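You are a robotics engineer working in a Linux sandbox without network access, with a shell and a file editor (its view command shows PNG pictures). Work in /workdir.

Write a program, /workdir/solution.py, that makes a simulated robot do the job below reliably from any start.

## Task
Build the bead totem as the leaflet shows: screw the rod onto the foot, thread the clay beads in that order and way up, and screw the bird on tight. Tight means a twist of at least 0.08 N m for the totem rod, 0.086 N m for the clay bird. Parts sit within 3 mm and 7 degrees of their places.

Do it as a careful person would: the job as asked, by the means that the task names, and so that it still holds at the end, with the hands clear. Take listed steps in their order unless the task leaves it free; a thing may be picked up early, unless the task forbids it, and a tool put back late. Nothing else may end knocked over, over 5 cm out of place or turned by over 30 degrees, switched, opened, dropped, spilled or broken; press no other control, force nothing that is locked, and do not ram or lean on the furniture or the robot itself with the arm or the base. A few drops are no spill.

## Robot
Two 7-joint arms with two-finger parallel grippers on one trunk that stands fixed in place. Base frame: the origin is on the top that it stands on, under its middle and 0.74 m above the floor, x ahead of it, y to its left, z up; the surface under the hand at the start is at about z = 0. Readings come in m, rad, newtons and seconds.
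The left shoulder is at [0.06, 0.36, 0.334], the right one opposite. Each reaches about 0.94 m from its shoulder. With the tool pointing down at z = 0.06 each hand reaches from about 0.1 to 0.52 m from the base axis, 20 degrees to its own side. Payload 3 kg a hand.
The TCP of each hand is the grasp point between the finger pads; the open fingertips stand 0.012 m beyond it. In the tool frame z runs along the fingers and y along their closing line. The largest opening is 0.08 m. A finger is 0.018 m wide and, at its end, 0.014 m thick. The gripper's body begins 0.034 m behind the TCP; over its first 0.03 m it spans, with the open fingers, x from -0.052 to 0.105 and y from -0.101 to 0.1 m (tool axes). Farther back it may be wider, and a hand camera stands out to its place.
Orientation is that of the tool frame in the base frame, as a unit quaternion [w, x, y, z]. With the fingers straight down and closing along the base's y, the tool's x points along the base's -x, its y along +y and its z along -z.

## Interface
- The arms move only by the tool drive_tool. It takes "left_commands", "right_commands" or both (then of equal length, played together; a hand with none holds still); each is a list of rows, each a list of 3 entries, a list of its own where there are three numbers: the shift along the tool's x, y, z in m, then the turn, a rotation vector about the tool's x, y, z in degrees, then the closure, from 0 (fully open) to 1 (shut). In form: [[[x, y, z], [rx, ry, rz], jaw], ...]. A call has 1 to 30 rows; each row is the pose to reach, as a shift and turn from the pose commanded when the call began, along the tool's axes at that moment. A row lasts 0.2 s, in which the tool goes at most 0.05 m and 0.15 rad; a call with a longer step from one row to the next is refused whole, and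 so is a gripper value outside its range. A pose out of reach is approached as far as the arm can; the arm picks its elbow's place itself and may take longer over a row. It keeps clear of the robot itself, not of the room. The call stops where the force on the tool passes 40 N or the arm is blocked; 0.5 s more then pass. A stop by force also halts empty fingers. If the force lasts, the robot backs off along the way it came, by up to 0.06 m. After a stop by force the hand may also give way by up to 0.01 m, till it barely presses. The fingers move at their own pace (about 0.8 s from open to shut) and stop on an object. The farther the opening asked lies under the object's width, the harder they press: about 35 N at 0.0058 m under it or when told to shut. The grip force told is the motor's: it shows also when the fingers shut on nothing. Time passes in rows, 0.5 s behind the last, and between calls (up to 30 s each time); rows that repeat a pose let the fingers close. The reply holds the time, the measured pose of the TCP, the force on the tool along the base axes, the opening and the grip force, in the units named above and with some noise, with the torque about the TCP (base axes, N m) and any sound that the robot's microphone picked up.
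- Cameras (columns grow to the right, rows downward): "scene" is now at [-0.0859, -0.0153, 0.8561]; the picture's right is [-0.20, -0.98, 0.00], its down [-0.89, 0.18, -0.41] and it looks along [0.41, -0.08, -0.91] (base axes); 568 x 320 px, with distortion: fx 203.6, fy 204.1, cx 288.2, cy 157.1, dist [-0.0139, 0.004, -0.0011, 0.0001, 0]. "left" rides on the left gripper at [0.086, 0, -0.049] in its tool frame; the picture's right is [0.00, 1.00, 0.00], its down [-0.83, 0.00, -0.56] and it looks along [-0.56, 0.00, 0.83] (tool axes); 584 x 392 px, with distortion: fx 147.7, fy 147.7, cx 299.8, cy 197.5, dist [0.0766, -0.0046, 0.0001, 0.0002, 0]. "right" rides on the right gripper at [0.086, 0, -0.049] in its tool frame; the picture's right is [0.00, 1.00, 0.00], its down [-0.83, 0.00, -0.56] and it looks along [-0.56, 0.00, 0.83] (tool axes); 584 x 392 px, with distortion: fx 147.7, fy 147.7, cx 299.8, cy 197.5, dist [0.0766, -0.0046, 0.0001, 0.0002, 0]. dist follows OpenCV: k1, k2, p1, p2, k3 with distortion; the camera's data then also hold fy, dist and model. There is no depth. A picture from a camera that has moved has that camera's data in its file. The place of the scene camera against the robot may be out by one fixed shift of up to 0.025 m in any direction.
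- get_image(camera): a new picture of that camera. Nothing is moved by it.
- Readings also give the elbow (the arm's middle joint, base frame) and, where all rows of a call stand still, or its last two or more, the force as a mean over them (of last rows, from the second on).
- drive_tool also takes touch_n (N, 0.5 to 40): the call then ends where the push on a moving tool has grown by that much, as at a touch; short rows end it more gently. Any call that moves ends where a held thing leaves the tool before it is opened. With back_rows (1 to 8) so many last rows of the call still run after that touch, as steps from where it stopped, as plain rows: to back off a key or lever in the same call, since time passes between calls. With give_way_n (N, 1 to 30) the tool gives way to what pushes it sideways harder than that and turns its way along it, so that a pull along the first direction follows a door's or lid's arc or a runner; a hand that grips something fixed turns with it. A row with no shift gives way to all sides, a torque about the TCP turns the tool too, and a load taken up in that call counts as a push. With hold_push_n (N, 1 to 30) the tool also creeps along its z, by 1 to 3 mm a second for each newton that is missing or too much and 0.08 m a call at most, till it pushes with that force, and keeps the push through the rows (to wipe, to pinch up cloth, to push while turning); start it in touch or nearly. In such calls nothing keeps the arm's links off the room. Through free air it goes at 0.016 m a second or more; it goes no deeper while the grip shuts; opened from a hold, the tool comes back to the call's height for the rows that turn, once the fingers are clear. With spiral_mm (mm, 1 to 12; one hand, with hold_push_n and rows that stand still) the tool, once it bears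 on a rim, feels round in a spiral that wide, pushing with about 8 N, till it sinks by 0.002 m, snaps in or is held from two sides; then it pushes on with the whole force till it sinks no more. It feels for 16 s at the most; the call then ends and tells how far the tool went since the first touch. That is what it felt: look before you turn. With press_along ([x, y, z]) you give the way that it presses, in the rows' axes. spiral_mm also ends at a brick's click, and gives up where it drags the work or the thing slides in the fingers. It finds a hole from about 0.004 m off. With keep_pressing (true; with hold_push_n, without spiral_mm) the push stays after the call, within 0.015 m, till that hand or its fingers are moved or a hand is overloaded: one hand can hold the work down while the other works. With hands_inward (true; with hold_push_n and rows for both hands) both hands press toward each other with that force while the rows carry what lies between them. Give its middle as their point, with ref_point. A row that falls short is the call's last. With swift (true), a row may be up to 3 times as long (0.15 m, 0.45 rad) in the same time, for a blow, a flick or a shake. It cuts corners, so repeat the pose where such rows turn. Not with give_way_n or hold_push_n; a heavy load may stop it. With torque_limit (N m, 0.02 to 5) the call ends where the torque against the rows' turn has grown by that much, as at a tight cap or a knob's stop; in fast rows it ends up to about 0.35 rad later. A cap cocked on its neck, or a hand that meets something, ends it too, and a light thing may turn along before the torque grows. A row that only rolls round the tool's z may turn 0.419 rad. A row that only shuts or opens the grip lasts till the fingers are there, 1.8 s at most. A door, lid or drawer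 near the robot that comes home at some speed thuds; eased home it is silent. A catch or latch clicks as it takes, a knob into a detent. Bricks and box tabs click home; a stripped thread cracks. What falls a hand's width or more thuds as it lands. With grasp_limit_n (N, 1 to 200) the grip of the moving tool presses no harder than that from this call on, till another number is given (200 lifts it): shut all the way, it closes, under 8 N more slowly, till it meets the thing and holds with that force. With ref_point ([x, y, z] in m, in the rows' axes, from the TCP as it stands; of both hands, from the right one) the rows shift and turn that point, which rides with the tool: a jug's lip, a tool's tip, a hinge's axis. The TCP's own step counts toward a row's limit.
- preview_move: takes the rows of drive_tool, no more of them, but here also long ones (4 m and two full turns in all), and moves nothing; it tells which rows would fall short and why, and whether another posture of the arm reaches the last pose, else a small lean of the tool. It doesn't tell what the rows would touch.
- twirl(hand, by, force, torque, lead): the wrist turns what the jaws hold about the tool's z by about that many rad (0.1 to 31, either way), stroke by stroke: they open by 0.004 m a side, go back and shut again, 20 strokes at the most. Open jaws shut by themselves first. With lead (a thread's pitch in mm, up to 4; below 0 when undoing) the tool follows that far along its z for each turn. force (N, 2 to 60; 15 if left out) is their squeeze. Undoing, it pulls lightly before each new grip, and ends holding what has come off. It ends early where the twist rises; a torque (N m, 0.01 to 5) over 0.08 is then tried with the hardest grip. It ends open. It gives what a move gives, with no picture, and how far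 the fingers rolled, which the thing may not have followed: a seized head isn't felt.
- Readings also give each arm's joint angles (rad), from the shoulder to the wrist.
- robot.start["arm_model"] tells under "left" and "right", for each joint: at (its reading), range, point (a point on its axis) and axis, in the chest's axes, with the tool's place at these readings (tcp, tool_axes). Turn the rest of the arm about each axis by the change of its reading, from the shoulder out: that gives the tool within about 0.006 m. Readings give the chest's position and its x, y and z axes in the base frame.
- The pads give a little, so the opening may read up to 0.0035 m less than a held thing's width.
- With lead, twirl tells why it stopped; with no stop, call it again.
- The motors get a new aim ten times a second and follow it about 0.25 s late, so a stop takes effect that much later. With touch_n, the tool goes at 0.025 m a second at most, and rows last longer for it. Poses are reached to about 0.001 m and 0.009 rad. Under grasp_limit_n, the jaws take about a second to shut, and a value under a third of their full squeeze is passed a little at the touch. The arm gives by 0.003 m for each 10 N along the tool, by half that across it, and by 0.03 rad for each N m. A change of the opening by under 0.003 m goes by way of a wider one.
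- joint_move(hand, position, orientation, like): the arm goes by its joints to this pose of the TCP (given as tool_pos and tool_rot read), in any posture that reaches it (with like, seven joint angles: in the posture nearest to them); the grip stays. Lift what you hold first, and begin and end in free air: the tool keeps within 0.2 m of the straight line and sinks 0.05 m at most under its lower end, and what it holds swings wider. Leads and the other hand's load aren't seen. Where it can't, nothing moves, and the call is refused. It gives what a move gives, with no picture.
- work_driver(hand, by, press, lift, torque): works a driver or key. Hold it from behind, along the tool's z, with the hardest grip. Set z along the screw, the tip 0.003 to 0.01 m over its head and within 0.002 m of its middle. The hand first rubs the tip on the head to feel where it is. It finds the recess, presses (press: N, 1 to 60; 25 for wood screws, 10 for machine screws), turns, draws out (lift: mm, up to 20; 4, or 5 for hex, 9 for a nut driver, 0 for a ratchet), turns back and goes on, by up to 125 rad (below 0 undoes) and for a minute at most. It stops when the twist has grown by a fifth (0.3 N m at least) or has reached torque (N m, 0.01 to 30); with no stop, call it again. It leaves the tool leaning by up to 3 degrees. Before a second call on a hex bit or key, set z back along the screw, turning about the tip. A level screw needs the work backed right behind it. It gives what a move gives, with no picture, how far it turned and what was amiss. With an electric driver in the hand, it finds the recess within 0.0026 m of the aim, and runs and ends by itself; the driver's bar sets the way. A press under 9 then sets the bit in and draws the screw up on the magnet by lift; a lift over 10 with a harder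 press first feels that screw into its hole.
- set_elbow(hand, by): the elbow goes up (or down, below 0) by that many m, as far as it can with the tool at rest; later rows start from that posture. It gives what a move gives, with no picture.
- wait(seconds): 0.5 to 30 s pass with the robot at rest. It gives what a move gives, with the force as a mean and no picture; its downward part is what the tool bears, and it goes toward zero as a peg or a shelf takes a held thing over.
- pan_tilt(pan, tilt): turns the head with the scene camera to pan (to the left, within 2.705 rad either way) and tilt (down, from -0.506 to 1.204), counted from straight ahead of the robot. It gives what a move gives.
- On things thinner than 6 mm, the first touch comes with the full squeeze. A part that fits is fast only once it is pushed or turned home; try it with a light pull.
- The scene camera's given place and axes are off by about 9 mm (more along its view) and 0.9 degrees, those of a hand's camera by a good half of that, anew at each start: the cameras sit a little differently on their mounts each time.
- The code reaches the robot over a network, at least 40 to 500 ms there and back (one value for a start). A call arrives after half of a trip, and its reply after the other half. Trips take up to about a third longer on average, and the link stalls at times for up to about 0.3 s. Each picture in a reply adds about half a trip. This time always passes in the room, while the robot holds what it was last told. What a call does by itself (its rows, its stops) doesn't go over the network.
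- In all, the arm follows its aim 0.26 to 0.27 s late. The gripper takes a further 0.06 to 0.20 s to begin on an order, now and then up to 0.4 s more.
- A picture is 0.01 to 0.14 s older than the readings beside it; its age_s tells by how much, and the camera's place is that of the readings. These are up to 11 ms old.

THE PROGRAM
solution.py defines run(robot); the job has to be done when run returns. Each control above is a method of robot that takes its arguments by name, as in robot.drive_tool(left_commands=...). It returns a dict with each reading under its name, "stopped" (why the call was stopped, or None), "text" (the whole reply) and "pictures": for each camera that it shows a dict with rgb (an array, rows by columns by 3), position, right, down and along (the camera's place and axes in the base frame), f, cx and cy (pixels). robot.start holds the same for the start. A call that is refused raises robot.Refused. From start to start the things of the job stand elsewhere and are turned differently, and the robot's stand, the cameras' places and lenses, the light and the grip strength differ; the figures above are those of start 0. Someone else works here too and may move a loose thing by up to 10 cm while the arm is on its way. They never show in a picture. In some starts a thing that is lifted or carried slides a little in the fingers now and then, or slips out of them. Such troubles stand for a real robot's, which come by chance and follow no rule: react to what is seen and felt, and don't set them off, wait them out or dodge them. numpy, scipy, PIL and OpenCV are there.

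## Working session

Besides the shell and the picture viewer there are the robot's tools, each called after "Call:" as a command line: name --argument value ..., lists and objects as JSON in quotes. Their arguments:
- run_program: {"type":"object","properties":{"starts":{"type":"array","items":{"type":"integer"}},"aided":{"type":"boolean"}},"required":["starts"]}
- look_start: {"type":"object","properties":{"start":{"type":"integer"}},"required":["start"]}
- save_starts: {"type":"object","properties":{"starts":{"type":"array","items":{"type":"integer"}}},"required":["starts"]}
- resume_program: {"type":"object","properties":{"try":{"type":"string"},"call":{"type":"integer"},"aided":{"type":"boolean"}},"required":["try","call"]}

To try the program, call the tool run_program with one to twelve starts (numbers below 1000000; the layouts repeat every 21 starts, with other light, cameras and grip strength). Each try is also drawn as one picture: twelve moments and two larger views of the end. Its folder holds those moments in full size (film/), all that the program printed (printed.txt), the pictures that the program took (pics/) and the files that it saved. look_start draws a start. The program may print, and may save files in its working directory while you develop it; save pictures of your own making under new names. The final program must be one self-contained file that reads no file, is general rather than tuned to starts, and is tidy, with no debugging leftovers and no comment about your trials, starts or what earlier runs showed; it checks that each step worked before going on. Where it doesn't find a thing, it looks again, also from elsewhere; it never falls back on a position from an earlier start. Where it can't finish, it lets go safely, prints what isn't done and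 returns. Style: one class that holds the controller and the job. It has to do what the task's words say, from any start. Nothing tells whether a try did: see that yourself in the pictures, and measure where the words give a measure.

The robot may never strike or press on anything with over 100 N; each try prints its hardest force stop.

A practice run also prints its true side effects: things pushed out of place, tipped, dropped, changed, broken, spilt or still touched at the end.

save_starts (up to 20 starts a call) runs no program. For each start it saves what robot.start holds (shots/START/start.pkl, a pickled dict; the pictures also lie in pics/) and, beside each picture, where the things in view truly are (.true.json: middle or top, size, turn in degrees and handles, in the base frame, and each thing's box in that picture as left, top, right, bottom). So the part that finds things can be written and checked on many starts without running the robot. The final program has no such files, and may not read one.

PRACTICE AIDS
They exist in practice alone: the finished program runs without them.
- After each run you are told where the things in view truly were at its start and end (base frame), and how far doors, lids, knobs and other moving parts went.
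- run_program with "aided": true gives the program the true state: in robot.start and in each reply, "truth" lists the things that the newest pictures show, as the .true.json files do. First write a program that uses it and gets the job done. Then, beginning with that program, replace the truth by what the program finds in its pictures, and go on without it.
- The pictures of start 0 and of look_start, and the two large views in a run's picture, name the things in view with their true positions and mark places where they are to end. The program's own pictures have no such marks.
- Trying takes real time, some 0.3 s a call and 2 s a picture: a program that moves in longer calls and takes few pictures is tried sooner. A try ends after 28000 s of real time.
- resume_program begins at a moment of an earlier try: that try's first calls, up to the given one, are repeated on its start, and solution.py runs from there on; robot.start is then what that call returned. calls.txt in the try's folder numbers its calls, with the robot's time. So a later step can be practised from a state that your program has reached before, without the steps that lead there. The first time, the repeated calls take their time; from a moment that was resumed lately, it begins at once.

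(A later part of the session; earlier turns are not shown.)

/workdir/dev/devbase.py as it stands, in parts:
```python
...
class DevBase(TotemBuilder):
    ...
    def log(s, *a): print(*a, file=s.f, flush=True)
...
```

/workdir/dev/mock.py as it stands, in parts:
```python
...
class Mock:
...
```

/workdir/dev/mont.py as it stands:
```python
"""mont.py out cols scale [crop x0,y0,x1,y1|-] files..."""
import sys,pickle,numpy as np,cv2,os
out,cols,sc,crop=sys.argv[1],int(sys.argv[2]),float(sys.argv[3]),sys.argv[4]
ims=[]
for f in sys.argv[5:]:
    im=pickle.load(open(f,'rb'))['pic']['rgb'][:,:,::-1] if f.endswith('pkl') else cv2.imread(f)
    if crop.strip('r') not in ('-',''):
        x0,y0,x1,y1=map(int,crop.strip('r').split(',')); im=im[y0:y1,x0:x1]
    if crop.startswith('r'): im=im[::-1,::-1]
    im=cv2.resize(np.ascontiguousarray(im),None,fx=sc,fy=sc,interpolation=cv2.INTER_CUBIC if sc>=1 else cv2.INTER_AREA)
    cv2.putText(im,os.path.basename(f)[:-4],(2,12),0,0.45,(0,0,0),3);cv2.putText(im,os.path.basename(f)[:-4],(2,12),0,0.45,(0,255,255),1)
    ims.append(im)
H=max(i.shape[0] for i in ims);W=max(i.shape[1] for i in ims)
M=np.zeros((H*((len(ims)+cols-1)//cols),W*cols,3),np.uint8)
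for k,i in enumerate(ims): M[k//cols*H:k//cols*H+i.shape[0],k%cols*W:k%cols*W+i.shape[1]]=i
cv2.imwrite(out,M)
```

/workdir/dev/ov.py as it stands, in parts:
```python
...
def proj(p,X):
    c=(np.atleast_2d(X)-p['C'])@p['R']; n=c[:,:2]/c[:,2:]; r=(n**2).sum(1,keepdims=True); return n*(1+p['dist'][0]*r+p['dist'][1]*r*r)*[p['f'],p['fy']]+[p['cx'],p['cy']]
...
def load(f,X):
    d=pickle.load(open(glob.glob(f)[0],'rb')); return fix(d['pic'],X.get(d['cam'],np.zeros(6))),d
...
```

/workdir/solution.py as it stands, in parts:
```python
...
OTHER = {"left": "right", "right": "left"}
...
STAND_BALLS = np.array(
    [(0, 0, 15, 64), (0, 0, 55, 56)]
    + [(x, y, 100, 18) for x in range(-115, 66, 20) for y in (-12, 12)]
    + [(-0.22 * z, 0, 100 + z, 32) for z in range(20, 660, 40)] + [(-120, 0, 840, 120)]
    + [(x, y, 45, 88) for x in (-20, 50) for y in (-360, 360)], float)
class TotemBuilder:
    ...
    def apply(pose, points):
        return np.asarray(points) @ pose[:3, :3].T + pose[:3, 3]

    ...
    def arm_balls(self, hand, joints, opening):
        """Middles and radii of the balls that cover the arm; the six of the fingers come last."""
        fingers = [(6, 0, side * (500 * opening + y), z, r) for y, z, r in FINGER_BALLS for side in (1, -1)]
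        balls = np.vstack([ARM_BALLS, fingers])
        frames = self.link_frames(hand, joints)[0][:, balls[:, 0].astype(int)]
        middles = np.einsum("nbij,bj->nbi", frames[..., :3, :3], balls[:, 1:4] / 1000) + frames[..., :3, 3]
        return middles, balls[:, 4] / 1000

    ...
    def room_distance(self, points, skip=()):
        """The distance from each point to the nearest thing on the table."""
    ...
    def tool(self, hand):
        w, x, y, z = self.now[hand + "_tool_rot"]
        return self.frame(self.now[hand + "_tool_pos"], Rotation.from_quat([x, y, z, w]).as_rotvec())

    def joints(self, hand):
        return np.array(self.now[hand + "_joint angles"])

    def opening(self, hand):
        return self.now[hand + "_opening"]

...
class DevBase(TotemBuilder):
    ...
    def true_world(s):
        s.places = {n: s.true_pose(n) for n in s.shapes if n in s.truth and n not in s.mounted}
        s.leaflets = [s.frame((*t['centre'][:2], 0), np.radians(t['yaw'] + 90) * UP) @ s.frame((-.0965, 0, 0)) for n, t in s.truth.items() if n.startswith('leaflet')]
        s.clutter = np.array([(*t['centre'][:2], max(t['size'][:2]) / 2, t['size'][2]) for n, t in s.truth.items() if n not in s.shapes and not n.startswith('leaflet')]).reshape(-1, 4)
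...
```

```bash
cd /workdir && cat > dev/lg.py <<'E'
"""lg.py run_start from to : compact log"""
import sys,re
d=sys.argv[1]; R=[tuple(map(int,a.split('-'))) for a in sys.argv[2:]] or [(0,9999)]; n=0
a,b=d.split('_') if '_' in d else (d,'*')
import glob
for l in open(glob.glob(f'runs/{int(a):03d}_start{b}/log.txt')[0]):
    m=re.match(r'#(\d+)',l)
    if m: n=int(m[1])
    if any(x<=n<=y for x,y in R):
        l=l.replace('_run_code/','').replace('<module>/','').replace("'stopped': ",'').replace('the force on the tool changed by as much as was asked','TOUCH').replace(', ',' ')
        l=re.sub(r'(?<![\d])0\.(\d)',r'.\1',l); print(re.sub(' +',' ',l.rstrip())[:260])
E
python3 dev/lg.py 9_0 3-26 44-104
```

```text
#3 5.3 park/travel r [.4146 -.5774 .4399] F [-.2 -.6 .0] o .08 .0
#5 9.0 park/travel l [.4143 .5774 .4402] F [-.2 -.1 .4] o .0802 .2
#8 12.7 travel r [.3551 -.4464 .213] F [.7 .6 -.1] o .08 .0
#10 14.3 pick/move r [.3477 -.4462 .2054] F [-.15 -.28 -.06] o .0462 .1
#11 17.1 pick/move r [.3225 -.4407 .1758] F [.0 .18 .01] o .0462 .0
#12 18.4 pick/settle/move r [.3214 -.4414 .1758] F [-.36 .11 .02] o .0462 .0
#13 19.8 pick/settle/move r [.3217 -.4398 .1769] F [-.21 .14 -.24] o .0462 .1
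#14 21.1 pick/settle/move r [.3226 -.4396 .1769] F [-.05 .24 -.34] o .0462 .1
#15 22.5 pick/settle/move r [.3216 -.4407 .1758] F [-.1 -.1 -.09] o .0462 .0
#17 25.6 pick/set_jaw r [.3216 -.4406 .1757] F [.13 .03 .0] o .008 28.3
#19 28.2 pick/move r [.3552 -.4465 .214] F [.02 -.03 -1.2] o .0081 21.0
 T rod [.35 -.445 .146] 179.0 3
 in hand [.0026 .0002 .0021] tilt 3
#21 33.0 travel r [.2787 -.1491 .2466] F [-.1 -.5 -2.0] o .008 21.0
 T rod [.282 -.152 .179] -24.0 2
 in hand [.0026 .0001 .0015] tilt 2
#23 34.8 screw/put_over/settle/move r [.2785 -.149 .2118] F [.05 .31 -1.93] o .008 21.1
 T rod [.282 -.152 .144] -24.0 2
#25 36.8 screw/put_over/move r [.2789 -.1476 .207] F [.6 .1 .4] o .0081 21.1 {'stopped in row 5 (right hand): TOUCH'}
 T rod [.283 -.15 .139] -24.0 3
rests at [ .2815 -.1494 .0433]
#26 40.5 screw/roll r [.283 -.1518 .2002] F [.0 .2 -2.1] o .008 35.1
 T rod [.339 -.189 .189] -164.0 82
stroke 0 [.08 .14 -.01] 3.1310411186588647
#44 99.5 screw/roll r [.3257 -.1784 .1422] F [-.2 -.2 -.4] o .0001 27.6
stroke 8 [.01 .01 .0] 3.144348178599871
#46 103.1 screw/roll r [.3257 -.1783 .1417] F [1.1 -.5 -.1] o .0184 .0
#47 107.2 screw/roll r [.3306 -.1808 .1352] F [.5 -.3 -.5] o .0 27.5
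stroke 9 [.0 .03 -.02] 3.1295374732522805
#48 110.3 screw/roll r [.3305 -.182 .1352] F [-.1 -.4 -.2] o .0178 .0
#49 114.5 screw/roll r [.3361 -.1848 .1291] F [-.5 -1.0 .5] o .0002 26.7
stroke 10 [.01 -.02 .02] 3.1391764771926964
#50 117.4 screw/roll r [.3361 -.185 .1288] F [.5 .2 .3] o .018 .2
#51 121.6 screw/roll r [.3406 -.1888 .1221] F [-.7 .6 .3] o .0 27.2
stroke 11 [-.01 -.04 -.02] 3.1391764771926964
#52 124.9 screw/roll r [.3404 -.1884 .1232] F [-.4 -.7 .2] o .0181 .1
#53 129.1 screw/roll r [.3449 -.1917 .1167] F [.4 .4 .3] o .0 8.9
stroke 12 [-.02 .0 -.01] 3.1372945418471456
#55 132.6 screw/roll r [.3452 -.1922 .1161] F [-.1 -.1 -.1] o .0179 .1
#56 136.8 screw/roll r [.3496 -.1956 .1098] F [.1 .0 .7] o .0001 9.3
stroke 13 [.01 -.02 .0] 3.139811746966812
#57 139.8 screw/roll r [.3504 -.1963 .1097] F [.7 -.4 -.8] o .018 .0
#58 143.9 screw/roll r [.3546 -.1999 .1037] F [.5 -.5 .0] o .0002 9.8
stroke 14 [-.02 .01 .05] 3.1372945418471456
#59 147.1 screw/roll r [.3545 -.1988 .1032] F [.4 .6 -.5] o .0181 .0
#60 151.2 screw/roll r [.3595 -.2024 .0969] F [-.8 .1 .0] o .0 26.6
stroke 15 [-.06 -.02 .01] 3.142056195015564
#61 154.3 screw/roll r [.36 -.2019 .0964] F [.7 -.2 -.1] o .0179 .0
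#62 158.5 screw/roll r [.3643 -.205 .0907] F [.1 .8 .1] o .0 27.2
stroke 16 [.01 .01 .01] 3.1428687731611817
#64 161.8 screw/roll r [.3651 -.2054 .0894] F [.1 .7 -.4] o .018 .0
#65 165.9 screw/roll r [.3698 -.2081 .0837] F [-.3 -1.0 .2] o .0001 27.2
stroke 17 [.02 -.02 -.04] 3.137433284301143
#66 168.9 screw/roll r [.3696 -.2079 .0836] F [.7 .0 -.2] o .0179 .0
#67 173.0 screw/roll r [.3742 -.2115 .0774] F [.1 1.5 -.1] o .0001 26.7
 T wheel [.435 -.201 .008] 74.0 0
 T rod [.344 -.178 .03] -125.0 80
stroke 18 [-.01 .0 .01] 3.137695744276135
#68 176.2 screw/roll r [.3752 -.2112 .0765] F [.6 -.4 -.2] o .0177 .0
 T wheel [.438 -.196 .008] 74.0 0
 T rod [.27 -.212 .031] -19.0 79
#69 178.7 screw/roll r [.3763 -.2148 .0733] F [.3 .6 -.3] o .0 15.4 {'stopped in row 8 (right hand): the torque grew by the amount asked'}
 T rod [.257 -.218 .029] -26.0 80
stroke 19 [.0 -.03 -.02] -1.2771153630672818
#71 181.0 screw/set_jaw r [.3761 -.2149 .0744] F [-.15 .03 .09] o .0799 .1
#72 182.8 screw/move r [.3755 -.2152 .1335] F [-.1 -.02 .29] o .0799 .0
#74 186.6 park/travel r [.4142 -.5778 .4394] F [.4 -.2 .3] o .0799 .1
#75 189.4 travel l [.5463 -.0678 .2442] F [-.8 -.3 .1] o .0802 .0
#76 191.3 travel l [.2688 -.3391 .0638] F [-.7 -.2 -.2] o .0802 .0
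#78 193.0 pick/move l [.2691 -.3392 .0544] F [-.23 .13 -.11] o .0739 .0
#79 194.9 pick/move l [.2687 -.3392 .0331] F [-.6 -.8 -.2] o .0739 .0 {'stopped in row 2 (left hand): TOUCH'}
 T rod [.259 -.219 .029] -27.0 80
SETBACK the fingers met something at the drum
#80 197.6 _run_module_as_main/<module> l [.2689 -.3391 .0331] F [-.04 .02 .02] o .0739 .0
#83 199.7 set_jaw l [.2689 -.3391 .033] F [-.07 -.16 .19] o .0799 .0
 T rod [.258 -.218 .029] -28.0 80
#84 201.8 move l [.2706 -.3389 .0827] F [.11 .33 .37] o .0799 .1
#85 204.0 park/travel l [.556 -.1259 .3088] F [.6 .5 .0] o .0799 .1
#86 206.4 park/travel l [.4135 .5776 .4397] F [.0 .7 .6] o .0799 .1
#87 208.5 travel l [.6336 .2582 .4305] F [-.1 -.4 .8] o .0799 .0
 REFUSED joint_move left it found no way there; nothing moved
#88 211.2 travel l [.5734 -.0945 .2639] F [.1 -.2 .6] o .0799 .0
 REFUSED joint_move left it found no way there; nothing moved
#89 213.6 l [.4468 -.2432 .1679] F [-.9 .3 .3] o .0799 .0
 REFUSED joint_move left it found no way there; nothing moved
#90 215.2 travel l [.2692 -.3396 .065] F [-.5 -.1 -.3] o .0799 .1
#92 217.0 pick/move l [.2696 -.3387 .0535] F [-.34 .32 -.01] o .074 .1
#93 219.7 pick/move l [.2682 -.3394 .0146] F [-.12 -.11 -.12] o .074 .0
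 T rod [.258 -.218 .029] -29.0 80
#94 221.0 pick/settle/move l [.2696 -.3384 .0136] F [-.3 .29 -.14] o .074 .0
#95 222.4 pick/settle/move l [.2681 -.3382 .0136] F [.23 -.29 -.01] o .074 .1
#96 223.7 pick/settle/move l [.2686 -.3398 .0136] F [.24 .05 -.14] o .074 .0
#97 225.0 pick/settle/move l [.2695 -.3391 .0138] F [.0 .07 .47] o .074 .0
#99 227.7 pick/set_jaw l [.2694 -.339 .0141] F [.17 .07 -.11] o .0537 17.5
#101 230.2 pick/move l [.2692 -.3385 .0649] F [.35 -.16 -.48] o .0537 17.6
 T drum [.269 -.339 .061] 96.0 1
 in hand [-.0003 .0002 -.0002] tilt 1
#103 233.7 travel l [.451 -.2572 .2432] F [-.4 -.7 -.5] o .0537 17.8
 T drum [.453 -.258 .239] -154.0 19
#104 236.1 travel l [.2799 -.1502 .2771] F [-.8 -.2 -.4] o .0537 17.8
 T drum [.28 -.15 .273] -90.0 0
 in hand [ 0. .0001 -0. ] tilt 0
```

```bash
cd /workdir && sed -n 8,14p runs/009_start6/calls.txt | cut -c1-250; python3 dev/lg.py 9_6 7-17; grep -c REFUSED runs/009*/log.txt; python3 dev/lg.py 9_3 8-62 | grep -v "screw/roll.*o .01[78]"
```

```text
8 9.9 s joint_move
9 11.4 s joint_move
10 12.8 s joint_move
11 13.9 s joint_move
12 16.2 s joint_move
13 17.8 s joint_move
14 20.2 s joint_move
#8 9.9 travel l [.6343 .0953 .3829] F [-.7 .1 .6] o .0801 .1
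 REFUSED joint_move left it found no way there; nothing moved
#9 11.4 l [.5128 -.1982 .3136] F [-.3 .6 -.4] o .0801 .0
 REFUSED joint_move left it found no way there; nothing moved
 REFUSED joint_move left it found no way there; nothing moved
#10 12.8 travel l [.3983 -.3124 .2721] F [.2 -.2 1.1] o .0801 .2
 REFUSED joint_move left it found no way there; nothing moved
#11 13.9 l [.3344 -.3555 .2492] F [-.4 .3 .4] o .0801 .1
 REFUSED joint_move left it found no way there; nothing moved
 REFUSED joint_move left it found no way there; nothing moved
#12 16.2 travel l [.3008 -.374 .2365] F [-1.0 .1 -.3] o .0801 .1
 REFUSED joint_move left it found no way there; nothing moved
#13 17.8 l [.2841 -.3826 .2311] F [.2 -.2 .5] o .0801 .1
 REFUSED joint_move left it found no way there; nothing moved
 REFUSED joint_move left it found no way there; nothing moved
#14 20.2 travel l [.277 -.3865 .2283] F [-.3 .1 .2] o .0801 .1
 REFUSED joint_move left it found no way there; nothing moved
 REFUSED joint_move left it found no way there; nothing moved
 REFUSED joint_move left it found no way there; nothing moved
 REFUSED joint_move left it found no way there; nothing moved
 REFUSED joint_move left it found no way there; nothing moved
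SETBACK no hand reaches the rod
#15 23.1 _run_module_as_main/<module> l [.277 -.3864 .2289] F [-.07 .05 -.04] o .0801 .0
runs/009_start0/log.txt:4
runs/009_start10/log.txt:0
runs/009_start3/log.txt:0
runs/009_start6/log.txt:45
#8 12.8 travel l [.3198 -.2401 .2271] F [-.5 .2 .9] o .0802 .0
#10 14.5 pick/move l [.3199 -.2404 .2163] F [.09 -.09 -.12] o .0283 .1
#11 17.2 pick/move l [.3194 -.2386 .1782] F [-.08 -.08 .09] o .0283 .0
#12 18.6 pick/settle/move l [.3202 -.2403 .1766] F [-.21 -.01 .13] o .0283 .1
#14 21.1 pick/set_jaw l [.3202 -.2404 .1765] F [.08 -.19 .12] o .0079 21.2
 T rod [.32 -.24 .107] -180.0 0
#16 23.8 pick/move l [.3208 -.2403 .227] F [.05 .11 -1.12] o .0079 20.8
 T rod [.321 -.24 .158] -180.0 0
 in hand [-.0002 .0005 0. ] tilt 0
#18 26.9 travel l [.2804 .0499 .2482] F [.7 .0 -1.5] o .0079 21.2
 T rod [.28 .05 .179] -135.0 0
 T rod [.281 .05 .179] -135.0 0
 in hand [-.0005 .0014 .0002] tilt 0
#20 28.8 screw/put_over/settle/move l [.2806 .0494 .2104] F [.04 -.06 -1.82] o .0079 21.3
 T rod [.28 .05 .142] -135.0 0
#21 30.1 screw/put_over/settle/move l [.2813 .0512 .2129] F [.05 -.14 -1.56] o .0079 21.4
 T rod [.281 .051 .144] -135.0 1
#22 31.5 screw/put_over/settle/move l [.2816 .0501 .2127] F [.11 -.19 -1.53] o .0079 21.3
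 T rod [.281 .05 .144] -135.0 0
#23 33.0 screw/put_over/settle/move l [.2812 .0496 .2129] F [-.09 .21 -1.1] o .0079 21.3
 T rod [.28 .05 .144] -135.0 0
#25 35.3 screw/put_over/move l [.2799 .0497 .2061] F [-.4 .4 -1.1] o .0079 21.7 {'stopped in row 6 (left hand): TOUCH'}
 T rod [.28 .05 .137] -135.0 0
rests at [.279 .0497 .0416]
#26 39.0 screw/roll l [.2798 .0494 .2021] F [-2.6 2.8 1.3] o .0078 29.5
 T rod [.28 .049 .133] 47.0 0
stroke 0 [.18 -.05 -.03] -3.143251728662341
 T foot [.279 .05 .022] -90.0 0
 T rod [.279 .049 .133] 47.0 0
 T foot [.279 .049 .022] -90.0 0
#29 48.0 screw/roll l [.2798 .0497 .2016] F [-3.2 2.6 2.7] o .0076 30.2
 T rod [.28 .049 .133] -133.0 0
stroke 1 [.18 -.09 -.01] -3.146031993563263
 T rod [.279 .049 .133] -133.0 0
#31 55.9 screw/roll l [.2793 .0497 .2007] F [-.3 3.4 1.0] o .0077 29.3
 T rod [.28 .049 .132] 49.0 0
 T foot [.28 .049 .022] -90.0 0
stroke 2 [.13 -.1 -.01] -3.1443596504336115
 T rod [.28 .049 .132] 48.0 0
#33 63.4 screw/roll l [.2796 .0491 .1996] F [.1 2.4 1.0] o .0078 29.5
 T rod [.279 .049 .132] -131.0 0
 T foot [.279 .049 .022] -90.0 0
stroke 3 [.03 -.08 -.02] -3.1460333624118597
#35 71.1 screw/roll l [.2795 .049 .1983] F [.8 4.0 1.0] o .0078 30.2
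 T rod [.279 .049 .131] 49.0 0
stroke 4 [.0 -.12 -.01] -3.148807917150945
#38 79.4 screw/roll l [.2794 .0494 .1969] F [.0 -.1 .4] o .0076 29.1
 T rod [.279 .049 .131] -131.0 0
stroke 5 [.09 -.08 .0] -3.141592653589793
#40 87.3 screw/roll l [.2794 .0491 .1957] F [.0 -.2 3.4] o .0076 29.7
 T rod [.279 .049 .13] 49.0 0
stroke 6 [.04 -.07 -.03] -3.1443682420357693
#42 95.0 screw/roll l [.2787 .0484 .1937] F [.0 1.3 2.4] o .0077 29.5
 T rod [.279 .049 .13] -131.0 0
 T foot [.279 .049 .022] -91.0 0
stroke 7 [.14 -.02 -.03] -3.1515868907969704
#44 102.5 screw/roll l [.279 .0483 .1925] F [-1.1 -.7 3.0] o .008 30.1
 T rod [.279 .049 .129] 49.0 0
stroke 8 [.09 -.07 -.01] -3.1460319233063263
#47 110.7 screw/roll l [.2781 .0482 .1906] F [.6 -3.4 2.4] o .0078 29.2
 T rod [.278 .049 .129] -131.0 0
 T foot [.278 .049 .022] -91.0 0
stroke 9 [.15 -.02 .0] -3.1460215286469846
#49 118.8 screw/roll l [.2781 .0482 .1896] F [-1.3 -3.4 2.9] o .0079 29.3
 T rod [.278 .049 .128] 49.0 0
stroke 10 [.06 -.02 -.04] -3.1460201599805355
 T rod [.278 .049 .128] 143.0 0
#51 126.3 screw/roll l [.2779 .0485 .1892] F [-1.2 .5 3.0] o .0078 29.5
 T rod [.278 .049 .128] -38.0 0
stroke 11 [.08 -.07 .03] -3.1488047399865966
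 T rod [.278 .049 .128] 59.0 0
#53 133.6 screw/roll l [.2779 .0483 .189] F [.5 -1.4 .2] o .008 29.4
 T rod [.278 .049 .128] -121.0 0
stroke 12 [.2 -.01 .0] -3.141586181225854
 T rod [.278 .049 .128] -99.0 0
#56 139.9 screw/roll l [.2778 .0486 .1888] F [-.3 -.3 .3] o .0076 29.2 {'stopped in row 8 (left hand): the torque grew by the amount asked'}
 T rod [.278 .049 .128] -159.0 0
stroke 13 [-.01 .01 .09] -1.234676723411719
#58 142.0 screw/set_jaw l [.2778 .0485 .1888] F [.12 .07 .09] o .0797 .0
#59 143.8 screw/move l [.2786 .0495 .249] F [-.3 .25 .6] o .0797 .1
#61 147.2 park/travel l [.414 .5778 .44] F [-.1 .2 -.4] o .0797 .0
#62 150.4 travel r [.2897 -.102 .0641] F [.4 -.2 .8] o .08 .1
```

```bash
cd /workdir && cat > dev/t4.py <<'E'
import sys; sys.path.insert(0,'dev')
from mock import *
import solution as S, glob
F=[f for a in sys.argv[1:] for f in sorted(glob.glob('/workdir/runs/'+a))]; os.chdir('/tmp')
m=Mock(6); s=S.DevBase(m)
for f in F:
    d=pickle.load(open(f,'rb')); s.now=d['r']; h=d['cam']; q=s.joints(h); b,r=s.arm_balls(h,q,s.opening(h)); b=b[0]; o,ro=s.arm_balls(S.OTHER[h],s.joints(S.OTHER[h]),.08); o=o[0]
    D=np.linalg.norm(b[:,None]-S.STAND_BALLS[:,:3]/1e3,axis=2)-r[:,None]-S.STAND_BALLS[:,3]/1e3; D[:8]=9; i,j=np.unravel_index(D.argmin(),D.shape)
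    E=np.linalg.norm(b[:,None]-o,axis=2)-r[:,None]-ro; k,l=np.unravel_index(E.argmin(),E.shape)
    print(f[-34:],s.tool(h)[:3,3],q,'stand',D.min().round(3),i,b[i].round(2),S.STAND_BALLS[j,:3],'other',E.min().round(3),k,l)
E
python3 dev/t4.py '009_start6/*setback*' '009_start0/*bowl_setback*'; python3 dev/lg.py 9_6 288-293 303-305 314-316;  python3 dev/lg.py 9_0 186-190 199-200 209-210; python3 dev/lg.py 9_3 124-161
```

```text
9_start6/p016_left_rod_setback.pkl [ 0.277  -0.3864  0.2289] [ 0.939  1.004  0.693  0.944 -0.593  1.361 -1.316] stand 0.147 11 [0.15 0.08 0.48] [-74.8   0.  440. ] other 0.062 29 5
9_start6/p032_left_rod_setback.pkl [ 0.2839 -0.3847  0.2438] [ 0.942  0.97   0.658  0.951 -0.555  1.354  0.222] stand 0.147 11 [0.15 0.08 0.49] [-74.8   0.  440. ] other 0.061 29 5
9_start6/p050_left_rod_setback.pkl [ 0.2996 -0.3815  0.2329] [ 0.892  1.026  0.752  0.923 -0.646  1.382 -1.874] stand 0.159 11 [0.16 0.08 0.48] [-74.8   0.  440. ] other 0.075 21 40
start6/p217_left_block_setback.pkl [ 0.5114 -0.0375  0.2301] [ 0.417  0.208  0.309  2.155 -0.133  0.588 -1.543] stand 0.231 11 [0.14 0.24 0.63] [-120.    0.  840.] other 0.353 19 5
start6/p223_left_block_setback.pkl [0.4154 0.5768 0.44  ] [-0.531 -0.449 -0.016  2.248 -0.005  1.349 -0.794] stand 0.189 11 [0.03 0.28 0.65] [-120.    0.  840.] other 0.44 11 9
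start6/p229_left_block_setback.pkl [0.414  0.5772 0.4398] [-0.52  -0.452 -0.026  2.251 -0.01   1.349 -0.792] stand 0.189 11 [0.03 0.28 0.65] [-120.    0.  840.] other 0.441 11 9
start6/p294_right_bird_setback.pkl [0.1218 0.0457 0.0472] [1.21  0.62  0.017 2.061 0.431 1.363 0.234] stand 0.049 48 [0.1  0.06 0.04] [ 0.  0. 15.] other 0.055 17 3
start6/p306_right_bird_setback.pkl [0.1185 0.0443 0.0457] [1.169 0.497 0.068 2.244 0.511 1.098 0.316] stand 0.033 42 [0.1  0.04 0.16] [ 65.  12. 100.] other 0.075 17 3
start6/p317_right_bird_setback.pkl [0.1196 0.0464 0.0478] [1.049 0.541 0.229 2.171 0.253 1.157 0.311] stand 0.036 42 [0.11 0.03 0.16] [ 65.  12. 100.] other 0.062 17 3
start0/p191_right_bowl_setback.pkl [ 0.1205 -0.0371  0.0271] [0.956 0.412 0.227 2.508 0.433 0.887 0.272] stand 0.023 48 [ 0.1  -0.    0.02] [ 0.  0. 15.] other 0.153 17 3
start0/p201_right_bowl_setback.pkl [ 0.117  -0.0376  0.0229] [1.112 0.414 0.094 2.506 0.515 0.897 0.209] stand 0.019 48 [ 0.09 -0.    0.02] [ 0.  0. 15.] other 0.149 17 3
start0/p211_right_bowl_setback.pkl [ 0.1171 -0.0375  0.0226] [ 1.271  0.417 -0.051  2.496  0.581  0.93   0.164] stand 0.019 48 [ 0.09 -0.    0.02] [ 0.  0. 15.] other 0.144 17 3
#288 421.9 travel r [.3707 -.0498 .2405] F [.6 .6 -.3] o .0795 .0
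#289 423.7 travel r [.1453 .0648 .0682] F [.2 -.4 -.6] o .0795 .1
#291 424.9 pick/move r [.1394 .0594 .0633] F [-.17 .07 -.15] o .0374 .1
#292 426.9 pick/move r [.1218 .0457 .0472] F [.1 1.1 -.1] o .0375 .4 {'stopped in row 2 (right hand): TOUCH'}
SETBACK the fingers met something at the bird
#293 429.5 _run_module_as_main/<module> r [.1218 .0457 .0472] F [.28 .28 .58] o .0375 .1
#303 444.4 pick/move r [.1398 .0541 .0689] F [.11 .16 -.07] o .0371 .1
#304 446.7 pick/move r [.1186 .0443 .0456] F [.2 .2 1.7] o .0371 .4 {'stopped in row 3 (right hand): TOUCH'}
SETBACK the fingers met something at the bird
#305 449.3 _run_module_as_main/<module> r [.1185 .0443 .0457] F [.2 .48 .68] o .0371 .0
#314 462.1 pick/move r [.1348 .0607 .0687] F [-.22 -.1 .1] o .0365 .1
#315 464.2 pick/move r [.1196 .0465 .0478] F [.5 .6 .8] o .0366 .2 {'stopped in row 2 (right hand): TOUCH'}
SETBACK the fingers met something at the bird
#316 466.7 _run_module_as_main/<module> r [.1196 .0464 .0478] F [-.07 .55 .43] o .0366 .5
#186 380.9 travel r [.1423 -.0226 .055] F [.1 -.2 -.2] o .0798 .1
#188 382.5 pick/move r [.1375 -.0269 .0494] F [-.34 .26 -.15] o .068 .0
#189 384.8 pick/move r [.1204 -.0373 .0271] F [-2.0 .3 .9] o .068 .1 {'stopped in row 2 (right hand): TOUCH'}
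 T ball [.178 -.081 .019] -77.0 98
SETBACK the fingers met something at the bowl
#190 387.5 _run_module_as_main/<module> r [.1205 -.0371 .0271] F [-.45 .0 .96] o .068 .1
 T ball [.179 -.081 .019] -77.0 98
#199 402.7 pick/move r [.1169 -.0377 .0228] F [-.8 .4 .3] o .068 .0 {'stopped in row 3 (right hand): TOUCH'}
 T ball [.185 -.092 .02] -77.0 98
SETBACK the fingers met something at the bowl
#200 405.5 _run_module_as_main/<module> r [.117 -.0376 .0229] F [-.19 -.04 .23] o .068 .1
 T ball [.184 -.092 .019] -77.0 98
#209 421.2 pick/move r [.1171 -.0376 .0225] F [.1 .0 .3] o .0679 .1 {'stopped in row 3 (right hand): TOUCH'}
SETBACK the fingers met something at the bowl
#210 423.9 _run_module_as_main/<module> r [.1171 -.0375 .0226] F [.05 .17 .78] o .0679 .1
#124 255.4 pick/settle/move l [.1385 -.0442 .0165] F [-.11 .2 -.09] o .072 .0
#125 256.8 pick/settle/move l [.1385 -.0427 .0165] F [-.1 -.08 -.04] o .072 .0
#126 258.1 pick/settle/move l [.1385 -.0431 .0152] F [.51 .07 -.22] o .072 .1
#127 259.5 pick/settle/move l [.1388 -.0431 .0163] F [-.13 -.07 .35] o .072 .1
#129 262.1 pick/set_jaw l [.1388 -.0431 .0163] F [.08 .04 .08] o .0519 16.9
#131 264.6 pick/move l [.1477 -.055 .0642] F [.6 .39 .37] o .0206 .1 {'stopped in row 7 (left hand): the held thing left the tool'}
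 T flower [.14 -.046 .008] -133.0 0
 in hand [ .0019 -.0013 .0491] tilt 0
SETBACK flower slipped out
#133 267.7 _run_module_as_main/<module> l [.1477 -.0549 .0641] F [-.14 .02 .0] o .0005 .0
#136 270.1 set_jaw l [.1477 -.0549 .064] F [-.06 -.06 .15] o .0798 .1
#137 271.6 move l [.1487 -.0541 .1148] F [-.05 .3 .27] o .0798 .0
#138 274.9 park/travel l [.5713 .1643 .3852] F [.0 -.6 .2] o .0798 .0
#139 277.6 park/travel l [.4139 .5777 .44] F [-.5 -.2 .7] o .0798 .0
#140 281.0 travel l [.3479 -.0427 .2769] F [.8 -.4 -.5] o .0798 .1
#141 282.8 travel l [.1539 -.0454 .0638] F [-.3 .1 .0] o .0798 .1
#143 284.5 pick/move l [.1503 -.0457 .0545] F [.01 -.16 -.2] o .072 .0
#144 287.3 pick/move l [.1414 -.046 .0162] F [-.1 .03 .22] o .072 .2
#145 288.7 pick/settle/move l [.1403 -.046 .0162] F [-.13 .08 .14] o .072 .1
#147 291.2 pick/set_jaw l [.1405 -.0459 .0161] F [-.11 .05 .05] o .052 17.3
#149 293.7 pick/move l [.1552 -.0462 .0648] F [-.05 .04 -.67] o .052 18.1
 T flower [.154 -.046 .057] -133.0 0
 in hand [-.0007 -.0002 -.0001] tilt 0
#151 295.8 travel l [.1904 -.047 .1744] F [-.6 .5 -1.0] o .052 18.0
 T flower [.19 -.047 .166] -114.0 3
#152 297.9 travel l [.2782 .0499 .2794] F [.2 .0 -.1] o .0515 20.7
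 T flower [.279 .051 .266] -90.0 3
 in hand [ .0032 -.0002 .0046] tilt 3
#154 299.9 thread/put_over/settle/move l [.2793 .0487 .2447] F [-.21 -.29 -.97] o .0515 21.2
 T flower [.28 .049 .232] -90.0 2
#155 301.3 thread/put_over/settle/move l [.2782 .0497 .2437] F [-.1 .05 -.49] o .0515 20.8
 T flower [.279 .05 .23] -90.0 3
#157 304.2 thread/put_over/move l [.2783 .0493 .231] F [-.03 -.03 -.6] o .0515 20.7
 T flower [.279 .05 .218] -90.0 2
#158 306.8 thread/move l [.2776 .0489 .2026] F [-1.7 -1.5 -.8] o .0515 21.3 {'stopped in row 9 (left hand): TOUCH'}
 T ball [.278 .05 .083] -59.0 0
 T flower [.278 .049 .189] -90.0 2
SETBACK the flower sticks on the rod
#159 309.5 _run_module_as_main/<module> l [.278 .0492 .2026] F [-2.15 -3.09 -.2] o .0515 20.7
 T flower [.279 .05 .189] -90.0 2
```

```bash
cd /workdir && python3 dev/lg.py 9_3 73-87 104-118 | grep -v "T rod"; grep -n "40 N\|blocked\|passe" runs/009_start10/log.txt | cut -c1-250; python3 dev/lg.py 9_10 84-92 108-116 | grep -v "T rod"
```

```text
#73 166.7 travel r [.28 .05 .2764] F [-.1 .1 -.8] o .0536 17.5
 T drum [.28 .05 .273] -158.0 0
 in hand [-.0001 .0001 -.0002] tilt 0
#75 168.6 thread/put_over/settle/move r [.2776 .0489 .2411] F [.09 -.07 -.96] o .0536 17.8
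 T drum [.277 .049 .238] -158.0 0
#76 170.0 thread/put_over/settle/move r [.2779 .0494 .2418] F [-.13 .1 -.83] o .0536 17.0
 T drum [.278 .049 .238] -158.0 0
#78 172.9 thread/put_over/move r [.2781 .0488 .2287] F [.15 .2 -.87] o .0536 17.2
 T drum [.278 .049 .225] -158.0 0
#79 175.6 thread/move r [.2781 .0494 .1972] F [.2 .11 -.6] o .0536 17.5
 T drum [.278 .049 .194] -158.0 0
#80 176.8 thread/set_jaw r [.2781 .0494 .1969] F [.13 -.2 -.61] o .0538 5.0
 T drum [.278 .049 .193] -158.0 0
#81 181.3 thread/move r [.2803 .0519 .1953] F [.41 .03 -.26] o .0527 1.4
 T drum [.278 .049 .191] -146.0 3
#83 188.0 thread/move r [.2801 .05 .0664] F [-.7 2.79 -.23] o .0535 2.6
 T drum [.278 .048 .061] -145.0 0
#85 189.8 thread/set_jaw r [.2802 .0499 .0661] F [-.1 .43 -.06] o .0745 .0
 T drum [.278 .048 .058] -145.0 0
#86 191.6 thread/move r [.3213 .0913 .0821] F [.16 .5 .57] o .0745 .0
#87 192.8 thread/set_jaw r [.3213 .0912 .082] F [-.13 -.11 -.3] o .08 .0
#105 220.3 thread/put_over/settle/move r [.2779 .049 .2474] F [.03 .17 -.52] o .0387 20.2
 T ball [.278 .05 .243] -60.0 0
#107 223.3 thread/put_over/move r [.2773 .0489 .2337] F [.08 -.02 -.31] o .0387 20.7
 T ball [.278 .05 .23] -60.0 0
#108 226.5 thread/move r [.2779 .0486 .1973] F [-.14 -.93 -.74] o .0387 20.0
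 T ball [.279 .049 .193] -60.0 0
#109 227.7 thread/set_jaw r [.2779 .0485 .1973] F [-.4 -.77 -.45] o .039 5.4
 T ball [.278 .049 .193] -60.0 0
#110 232.2 thread/move r [.2804 .0509 .1957] F [-.7 2.83 -.12] o .0387 5.3
 T ball [.278 .048 .194] -60.0 3
#112 234.9 thread/move r [.28 .0512 .1654] F [1.6 .5 -.4] o .0387 5.2 {'stopped in row 2 (right hand): TOUCH'}
 T ball [.278 .049 .164] -60.0 3
#114 236.8 thread/set_jaw r [.279 .0509 .1652] F [.34 -.14 -.43] o .0603 .0
 T ball [.278 .049 .083] -59.0 0
#115 238.5 thread/move r [.3218 .0929 .1825] F [.53 .21 .58] o .0603 .1
#116 239.8 thread/set_jaw r [.3218 .0929 .1825] F [.01 .17 -.04] o .08 .2
#118 243.7 park/travel r [.414 -.5778 .4402] F [-.4 -.4 -.4] o .08 .1
115:#90 218.0 <module>/pick/move l [0.4422, -0.0645, 0.049] F [-0.8, -0.1, -0.5] o 0.0598 0.1 {'stopped': 'stopped in row 2 (left hand): the arm was blocked (forearm on something outside)', 'hardest press of base, trunk or arm so far': '44 N'}
125:#97 232.4 travel l [0.5614, 0.1142, 0.1704] F [0.5, 0.1, 1.6] o 0.0796 0.1 {'stopped': 'stopped (left hand): the force on the tool passed its limit at 40 N (the readings are from after the stop)', 'hardest press of base, trunk or arm so far': '44
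#84 205.5 thread/set_jaw l [.2816 -.1103 .0862] F [.03 -.09 .03] o .0799 .1
#86 210.1 park/travel l [.414 .5777 .4397] F [.1 -.9 -.4] o .0799 .0
#87 213.9 travel l [.4364 -.0635 .0681] F [-.4 .5 .2] o .0799 .1
#89 216.2 pick/move l [.4351 -.0621 .0582] F [.27 -.08 -.35] o .0598 .0
#90 218.0 pick/move l [.4422 -.0645 .049] F [-.8 -.1 -.5] o .0598 .1 {'stopped in row 2 (left hand): the arm was blocked (forearm on something outside)' 'hardest press of base trunk or arm so far': '44 N'}
 T drum [.279 -.05 .058] 34.0 0
SETBACK the fingers met something at the ball
#91 221.0 _run_module_as_main/<module> l [.442 -.0646 .0491] F [.13 -.05 -.12] o .0598 .0 {'hardest press of base trunk or arm so far': '44 N'}
#108 250.9 travel l [.4114 -.1003 .1951] F [-.3 -.4 -1.3] o .0387 16.6 {'hardest press of base trunk or arm so far': '44 N'}
 T ball [.411 -.1 .192] -89.0 7
#109 253.4 travel l [.2802 -.0503 .2818] F [.4 .5 -.6] o .0387 16.6 {'hardest press of base trunk or arm so far': '44 N'}
 T ball [.28 -.05 .278] -157.0 0
 in hand [ 0. -.0002 .0005] tilt 0
#111 255.9 thread/put_over/settle/move l [.2788 -.0497 .2463] F [.04 -.26 -.79] o .0387 16.5 {'hardest press of base trunk or arm so far': '44 N'}
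 T ball [.279 -.049 .243] -157.0 0
#112 257.4 thread/put_over/settle/move l [.2788 -.0507 .2461] F [.0 -.13 -.68] o .0387 16.4 {'hardest press of base trunk or arm so far': '44 N'}
 T ball [.279 -.05 .243] -157.0 0
#114 260.9 thread/put_over/move l [.2799 -.0508 .2332] F [.25 -.06 -.62] o .0387 17.2 {'hardest press of base trunk or arm so far': '44 N'}
 T ball [.28 -.05 .23] -157.0 0
#115 264.2 thread/move l [.2787 -.0499 .1982] F [3.73 -3.19 .89] o .0387 17.0 {'stopped in row 12 (left hand): TOUCH' 'hardest press of base trunk or arm so far': '44 N'}
 T ball [.279 -.05 .195] -157.0 0
SETBACK the ball sticks on the rod
#116 267.1 _run_module_as_main/<module> l [.2787 -.05 .1983] F [.81 -.82 -.6] o .0387 16.8 {'hardest press of base trunk or arm so far': '44 N'}
```

```bash
cd /workdir && cat > dev/t5.py <<'E'
import sys; sys.path.insert(0,'dev')
from mock import *
import solution as S, glob
F=[f for a in sys.argv[1:] for f in sorted(glob.glob('/workdir/runs/'+a))]; os.chdir('/tmp')
m=Mock(6); s=S.DevBase(m)
for f in F:
    d=pickle.load(open(f,'rb')); s.now=d['r']; h=d['cam']; s.__dict__.update(d['state']); q=s.joints(h); b,r=s.arm_balls(h,q,s.opening(h)); b=b[0]
    D=s.room_distance(b)-r; print(f[-30:],q,[(int(i),b[i].round(3).tolist(),round(float(D[i]),3)) for i in np.argsort(D[:-6])[:3]])
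E
python3 dev/t5.py '009_start10/p0[89]*left_ball*'; python3 dev/lg.py 9_10 94-100 | cut -c1-170; python3 dev/mont.py v/a.png 2 1.3 - runs/009_start10/p088* runs/009_start10/p092* runs/009_start10/p093*
```

```text
art10/p088_left_ball_above.pkl [ 0.822  0.496  0.021  2.149 -0.021  0.499  1.126] [(42, [0.348, -0.087, 0.132], 0.053), (19, [0.371, -0.003, 0.274], 0.058), (45, [0.476, -0.059, 0.12], 0.065)]
t10/p092_left_ball_setback.pkl [ 0.82   0.545  0.017  2.135 -0.019  0.445  1.129] [(36, [0.433, -0.037, 0.104], 0.048), (34, [0.441, -0.064, 0.105], 0.048), (32, [0.449, -0.091, 0.105], 0.049)]
art10/p099_left_ball_above.pkl [ 0.908  0.496 -0.059  2.147  0.054  0.503  1.082] [(42, [0.348, -0.088, 0.133], 0.053), (19, [0.368, -0.008, 0.275], 0.054), (45, [0.476, -0.06, 0.121], 0.065)]
#94 224.2 set_jaw l [.4421 -.0646 .0491] F [.04 -.07 .27] o .0796 .1 {'hardest press of base trunk or arm so far': '44 N'}
#95 226.0 move l [.4412 -.0656 .0993] F [-.13 -.06 .32] o .0796 .1 {'hardest press of base trunk or arm so far': '44 N'}
 T rod [.28 -.05 .128] -33.0 0
#96 229.8 park/travel l [.4139 .577 .4401] F [.3 -.2 -.5] o .0796 .0 {'hardest press of base trunk or arm so far': '44 N'}
#97 232.4 travel l [.5614 .1142 .1704] F [.5 .1 1.6] o .0796 .1 {'stopped (left hand): the force on the tool passed its limit at 40 N (the readings are from after the sto
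 T leaflet0 [.597 -.045 .133] -91.0 0
#98 234.8 travel l [.4364 -.0635 .068] F [-.9 .5 .5] o .0796 .1 {'hardest press of base trunk or arm so far': '44 N'}
#100 237.0 pick/move l [.4354 -.0629 .0576] F [.06 .17 .07] o .0598 .1 {'hardest press of base trunk or arm so far': '44 N'}
```

View /workdir/v/a.png

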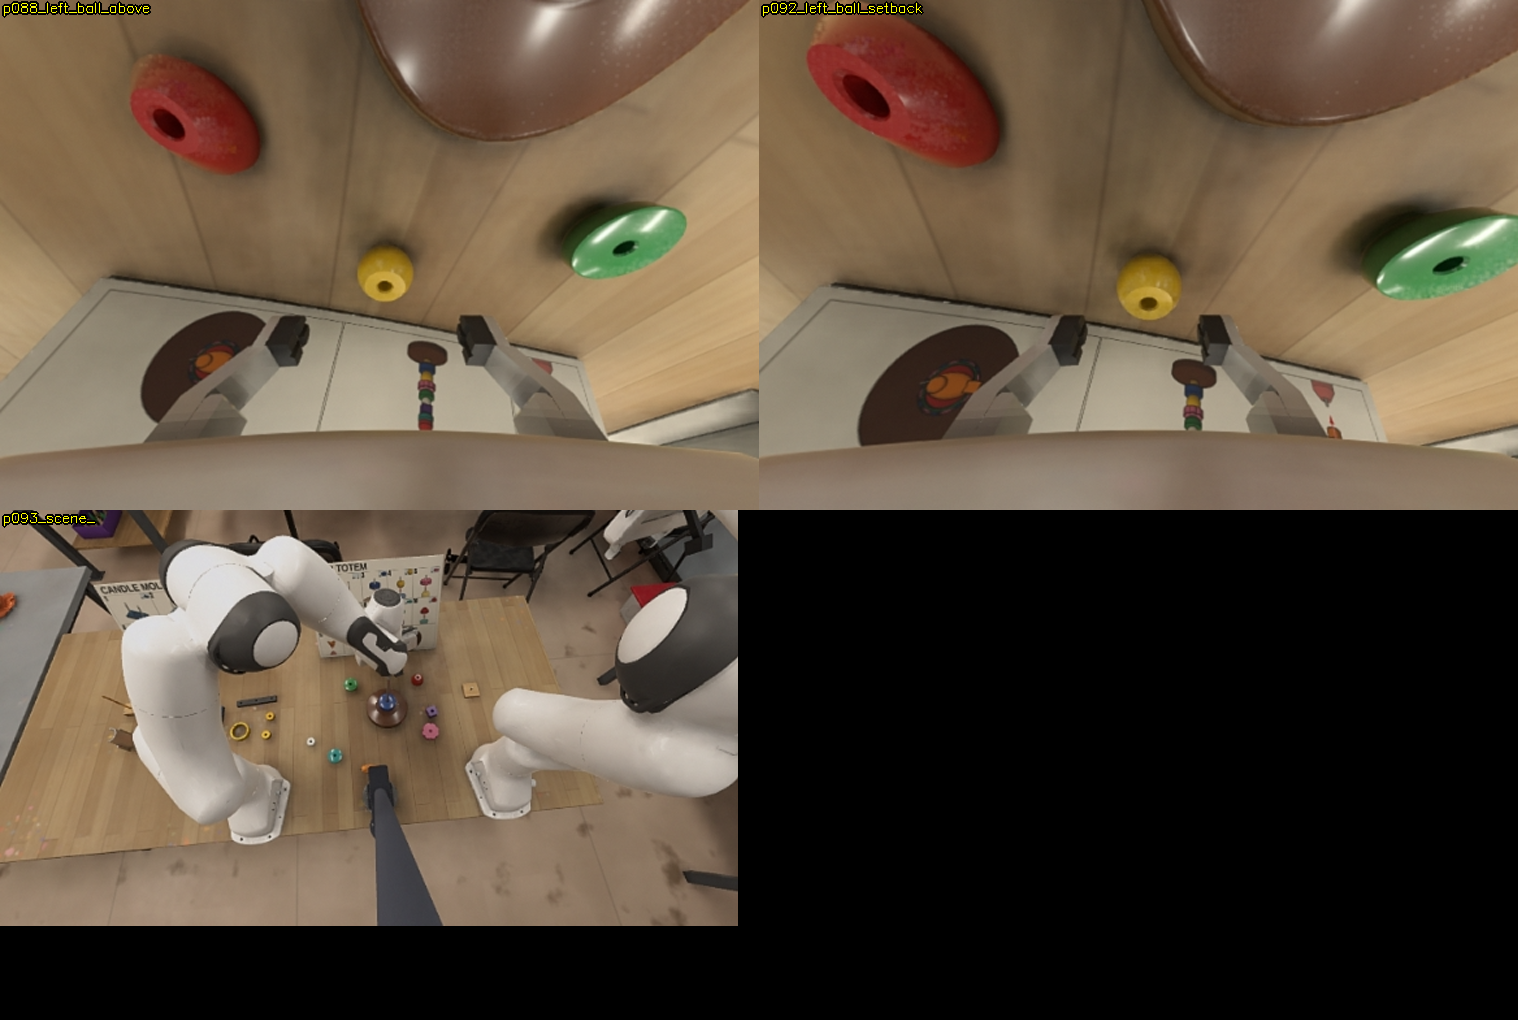

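```bash
cd /workdir && cat > dev/t6.py <<'E'
import sys; sys.path.insert(0,'dev')
from mock import *; from ov import *
import solution as S
X=pickle.load(open('/tmp/X8.pkl','rb')); os.chdir('/tmp'); s=S.DevBase(Mock(6)); os.chdir('/workdir'); ims=[]
for f,crop in [('runs/009_start10/p093*',(60,0,568,280)),('runs/009_start6/p295*',(60,0,568,280)),('runs/008_start9/p016*',(38,40,546,320)),('runs/008_start9/p035*',(38,40,546,320))]:
    p,d=load(f,X.get(f[:15],{})); s.now=d['r']; s.truth=d['truth']; s.true_world(); k=1.6
    im=cv2.resize(p['rgb'][crop[1]:crop[3],crop[0]:crop[2],::-1].copy(),None,fx=k,fy=k,interpolation=cv2.INTER_CUBIC); P=lambda x:((proj(p,x)-crop[:2])*k).clip(-3e3,3e3).round().astype(int)
    for h in S.HANDS:
        if h==d['cam']: continue
        b,r=s.arm_balls(h,s.joints(h),.08)
        for c,rr in zip(b[0][:28],r):
            z=((c-p['C'])@p['R'])[2]
            if z>.1: cv2.circle(im,tuple(P(c)[0].tolist()),int(rr/z*p['f']*k),(0,0,255),1)
    for L in s.leaflets:
        C=np.array([(0,-.21,0),(0,.21,0),(.19,.21,.265),(.19,-.21,.265),(0,-.21,0)]); W=s.apply(L,np.vstack([np.linspace(a,b,40) for a,b in zip(C,C[1:])])); c=(W-p['C'])@p['R']
        for u in P(W[c[:,2]>.35*np.hypot(c[:,0],c[:,1])]): cv2.circle(im,tuple(u.tolist()),1,(255,0,0),-1)
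    ims.append(im)
cv2.imwrite('v/a.png',np.vstack([np.hstack(ims[i:i+2]) for i in (0,2)]))
E
python3 dev/t6.py
```

```text
(no output)
```

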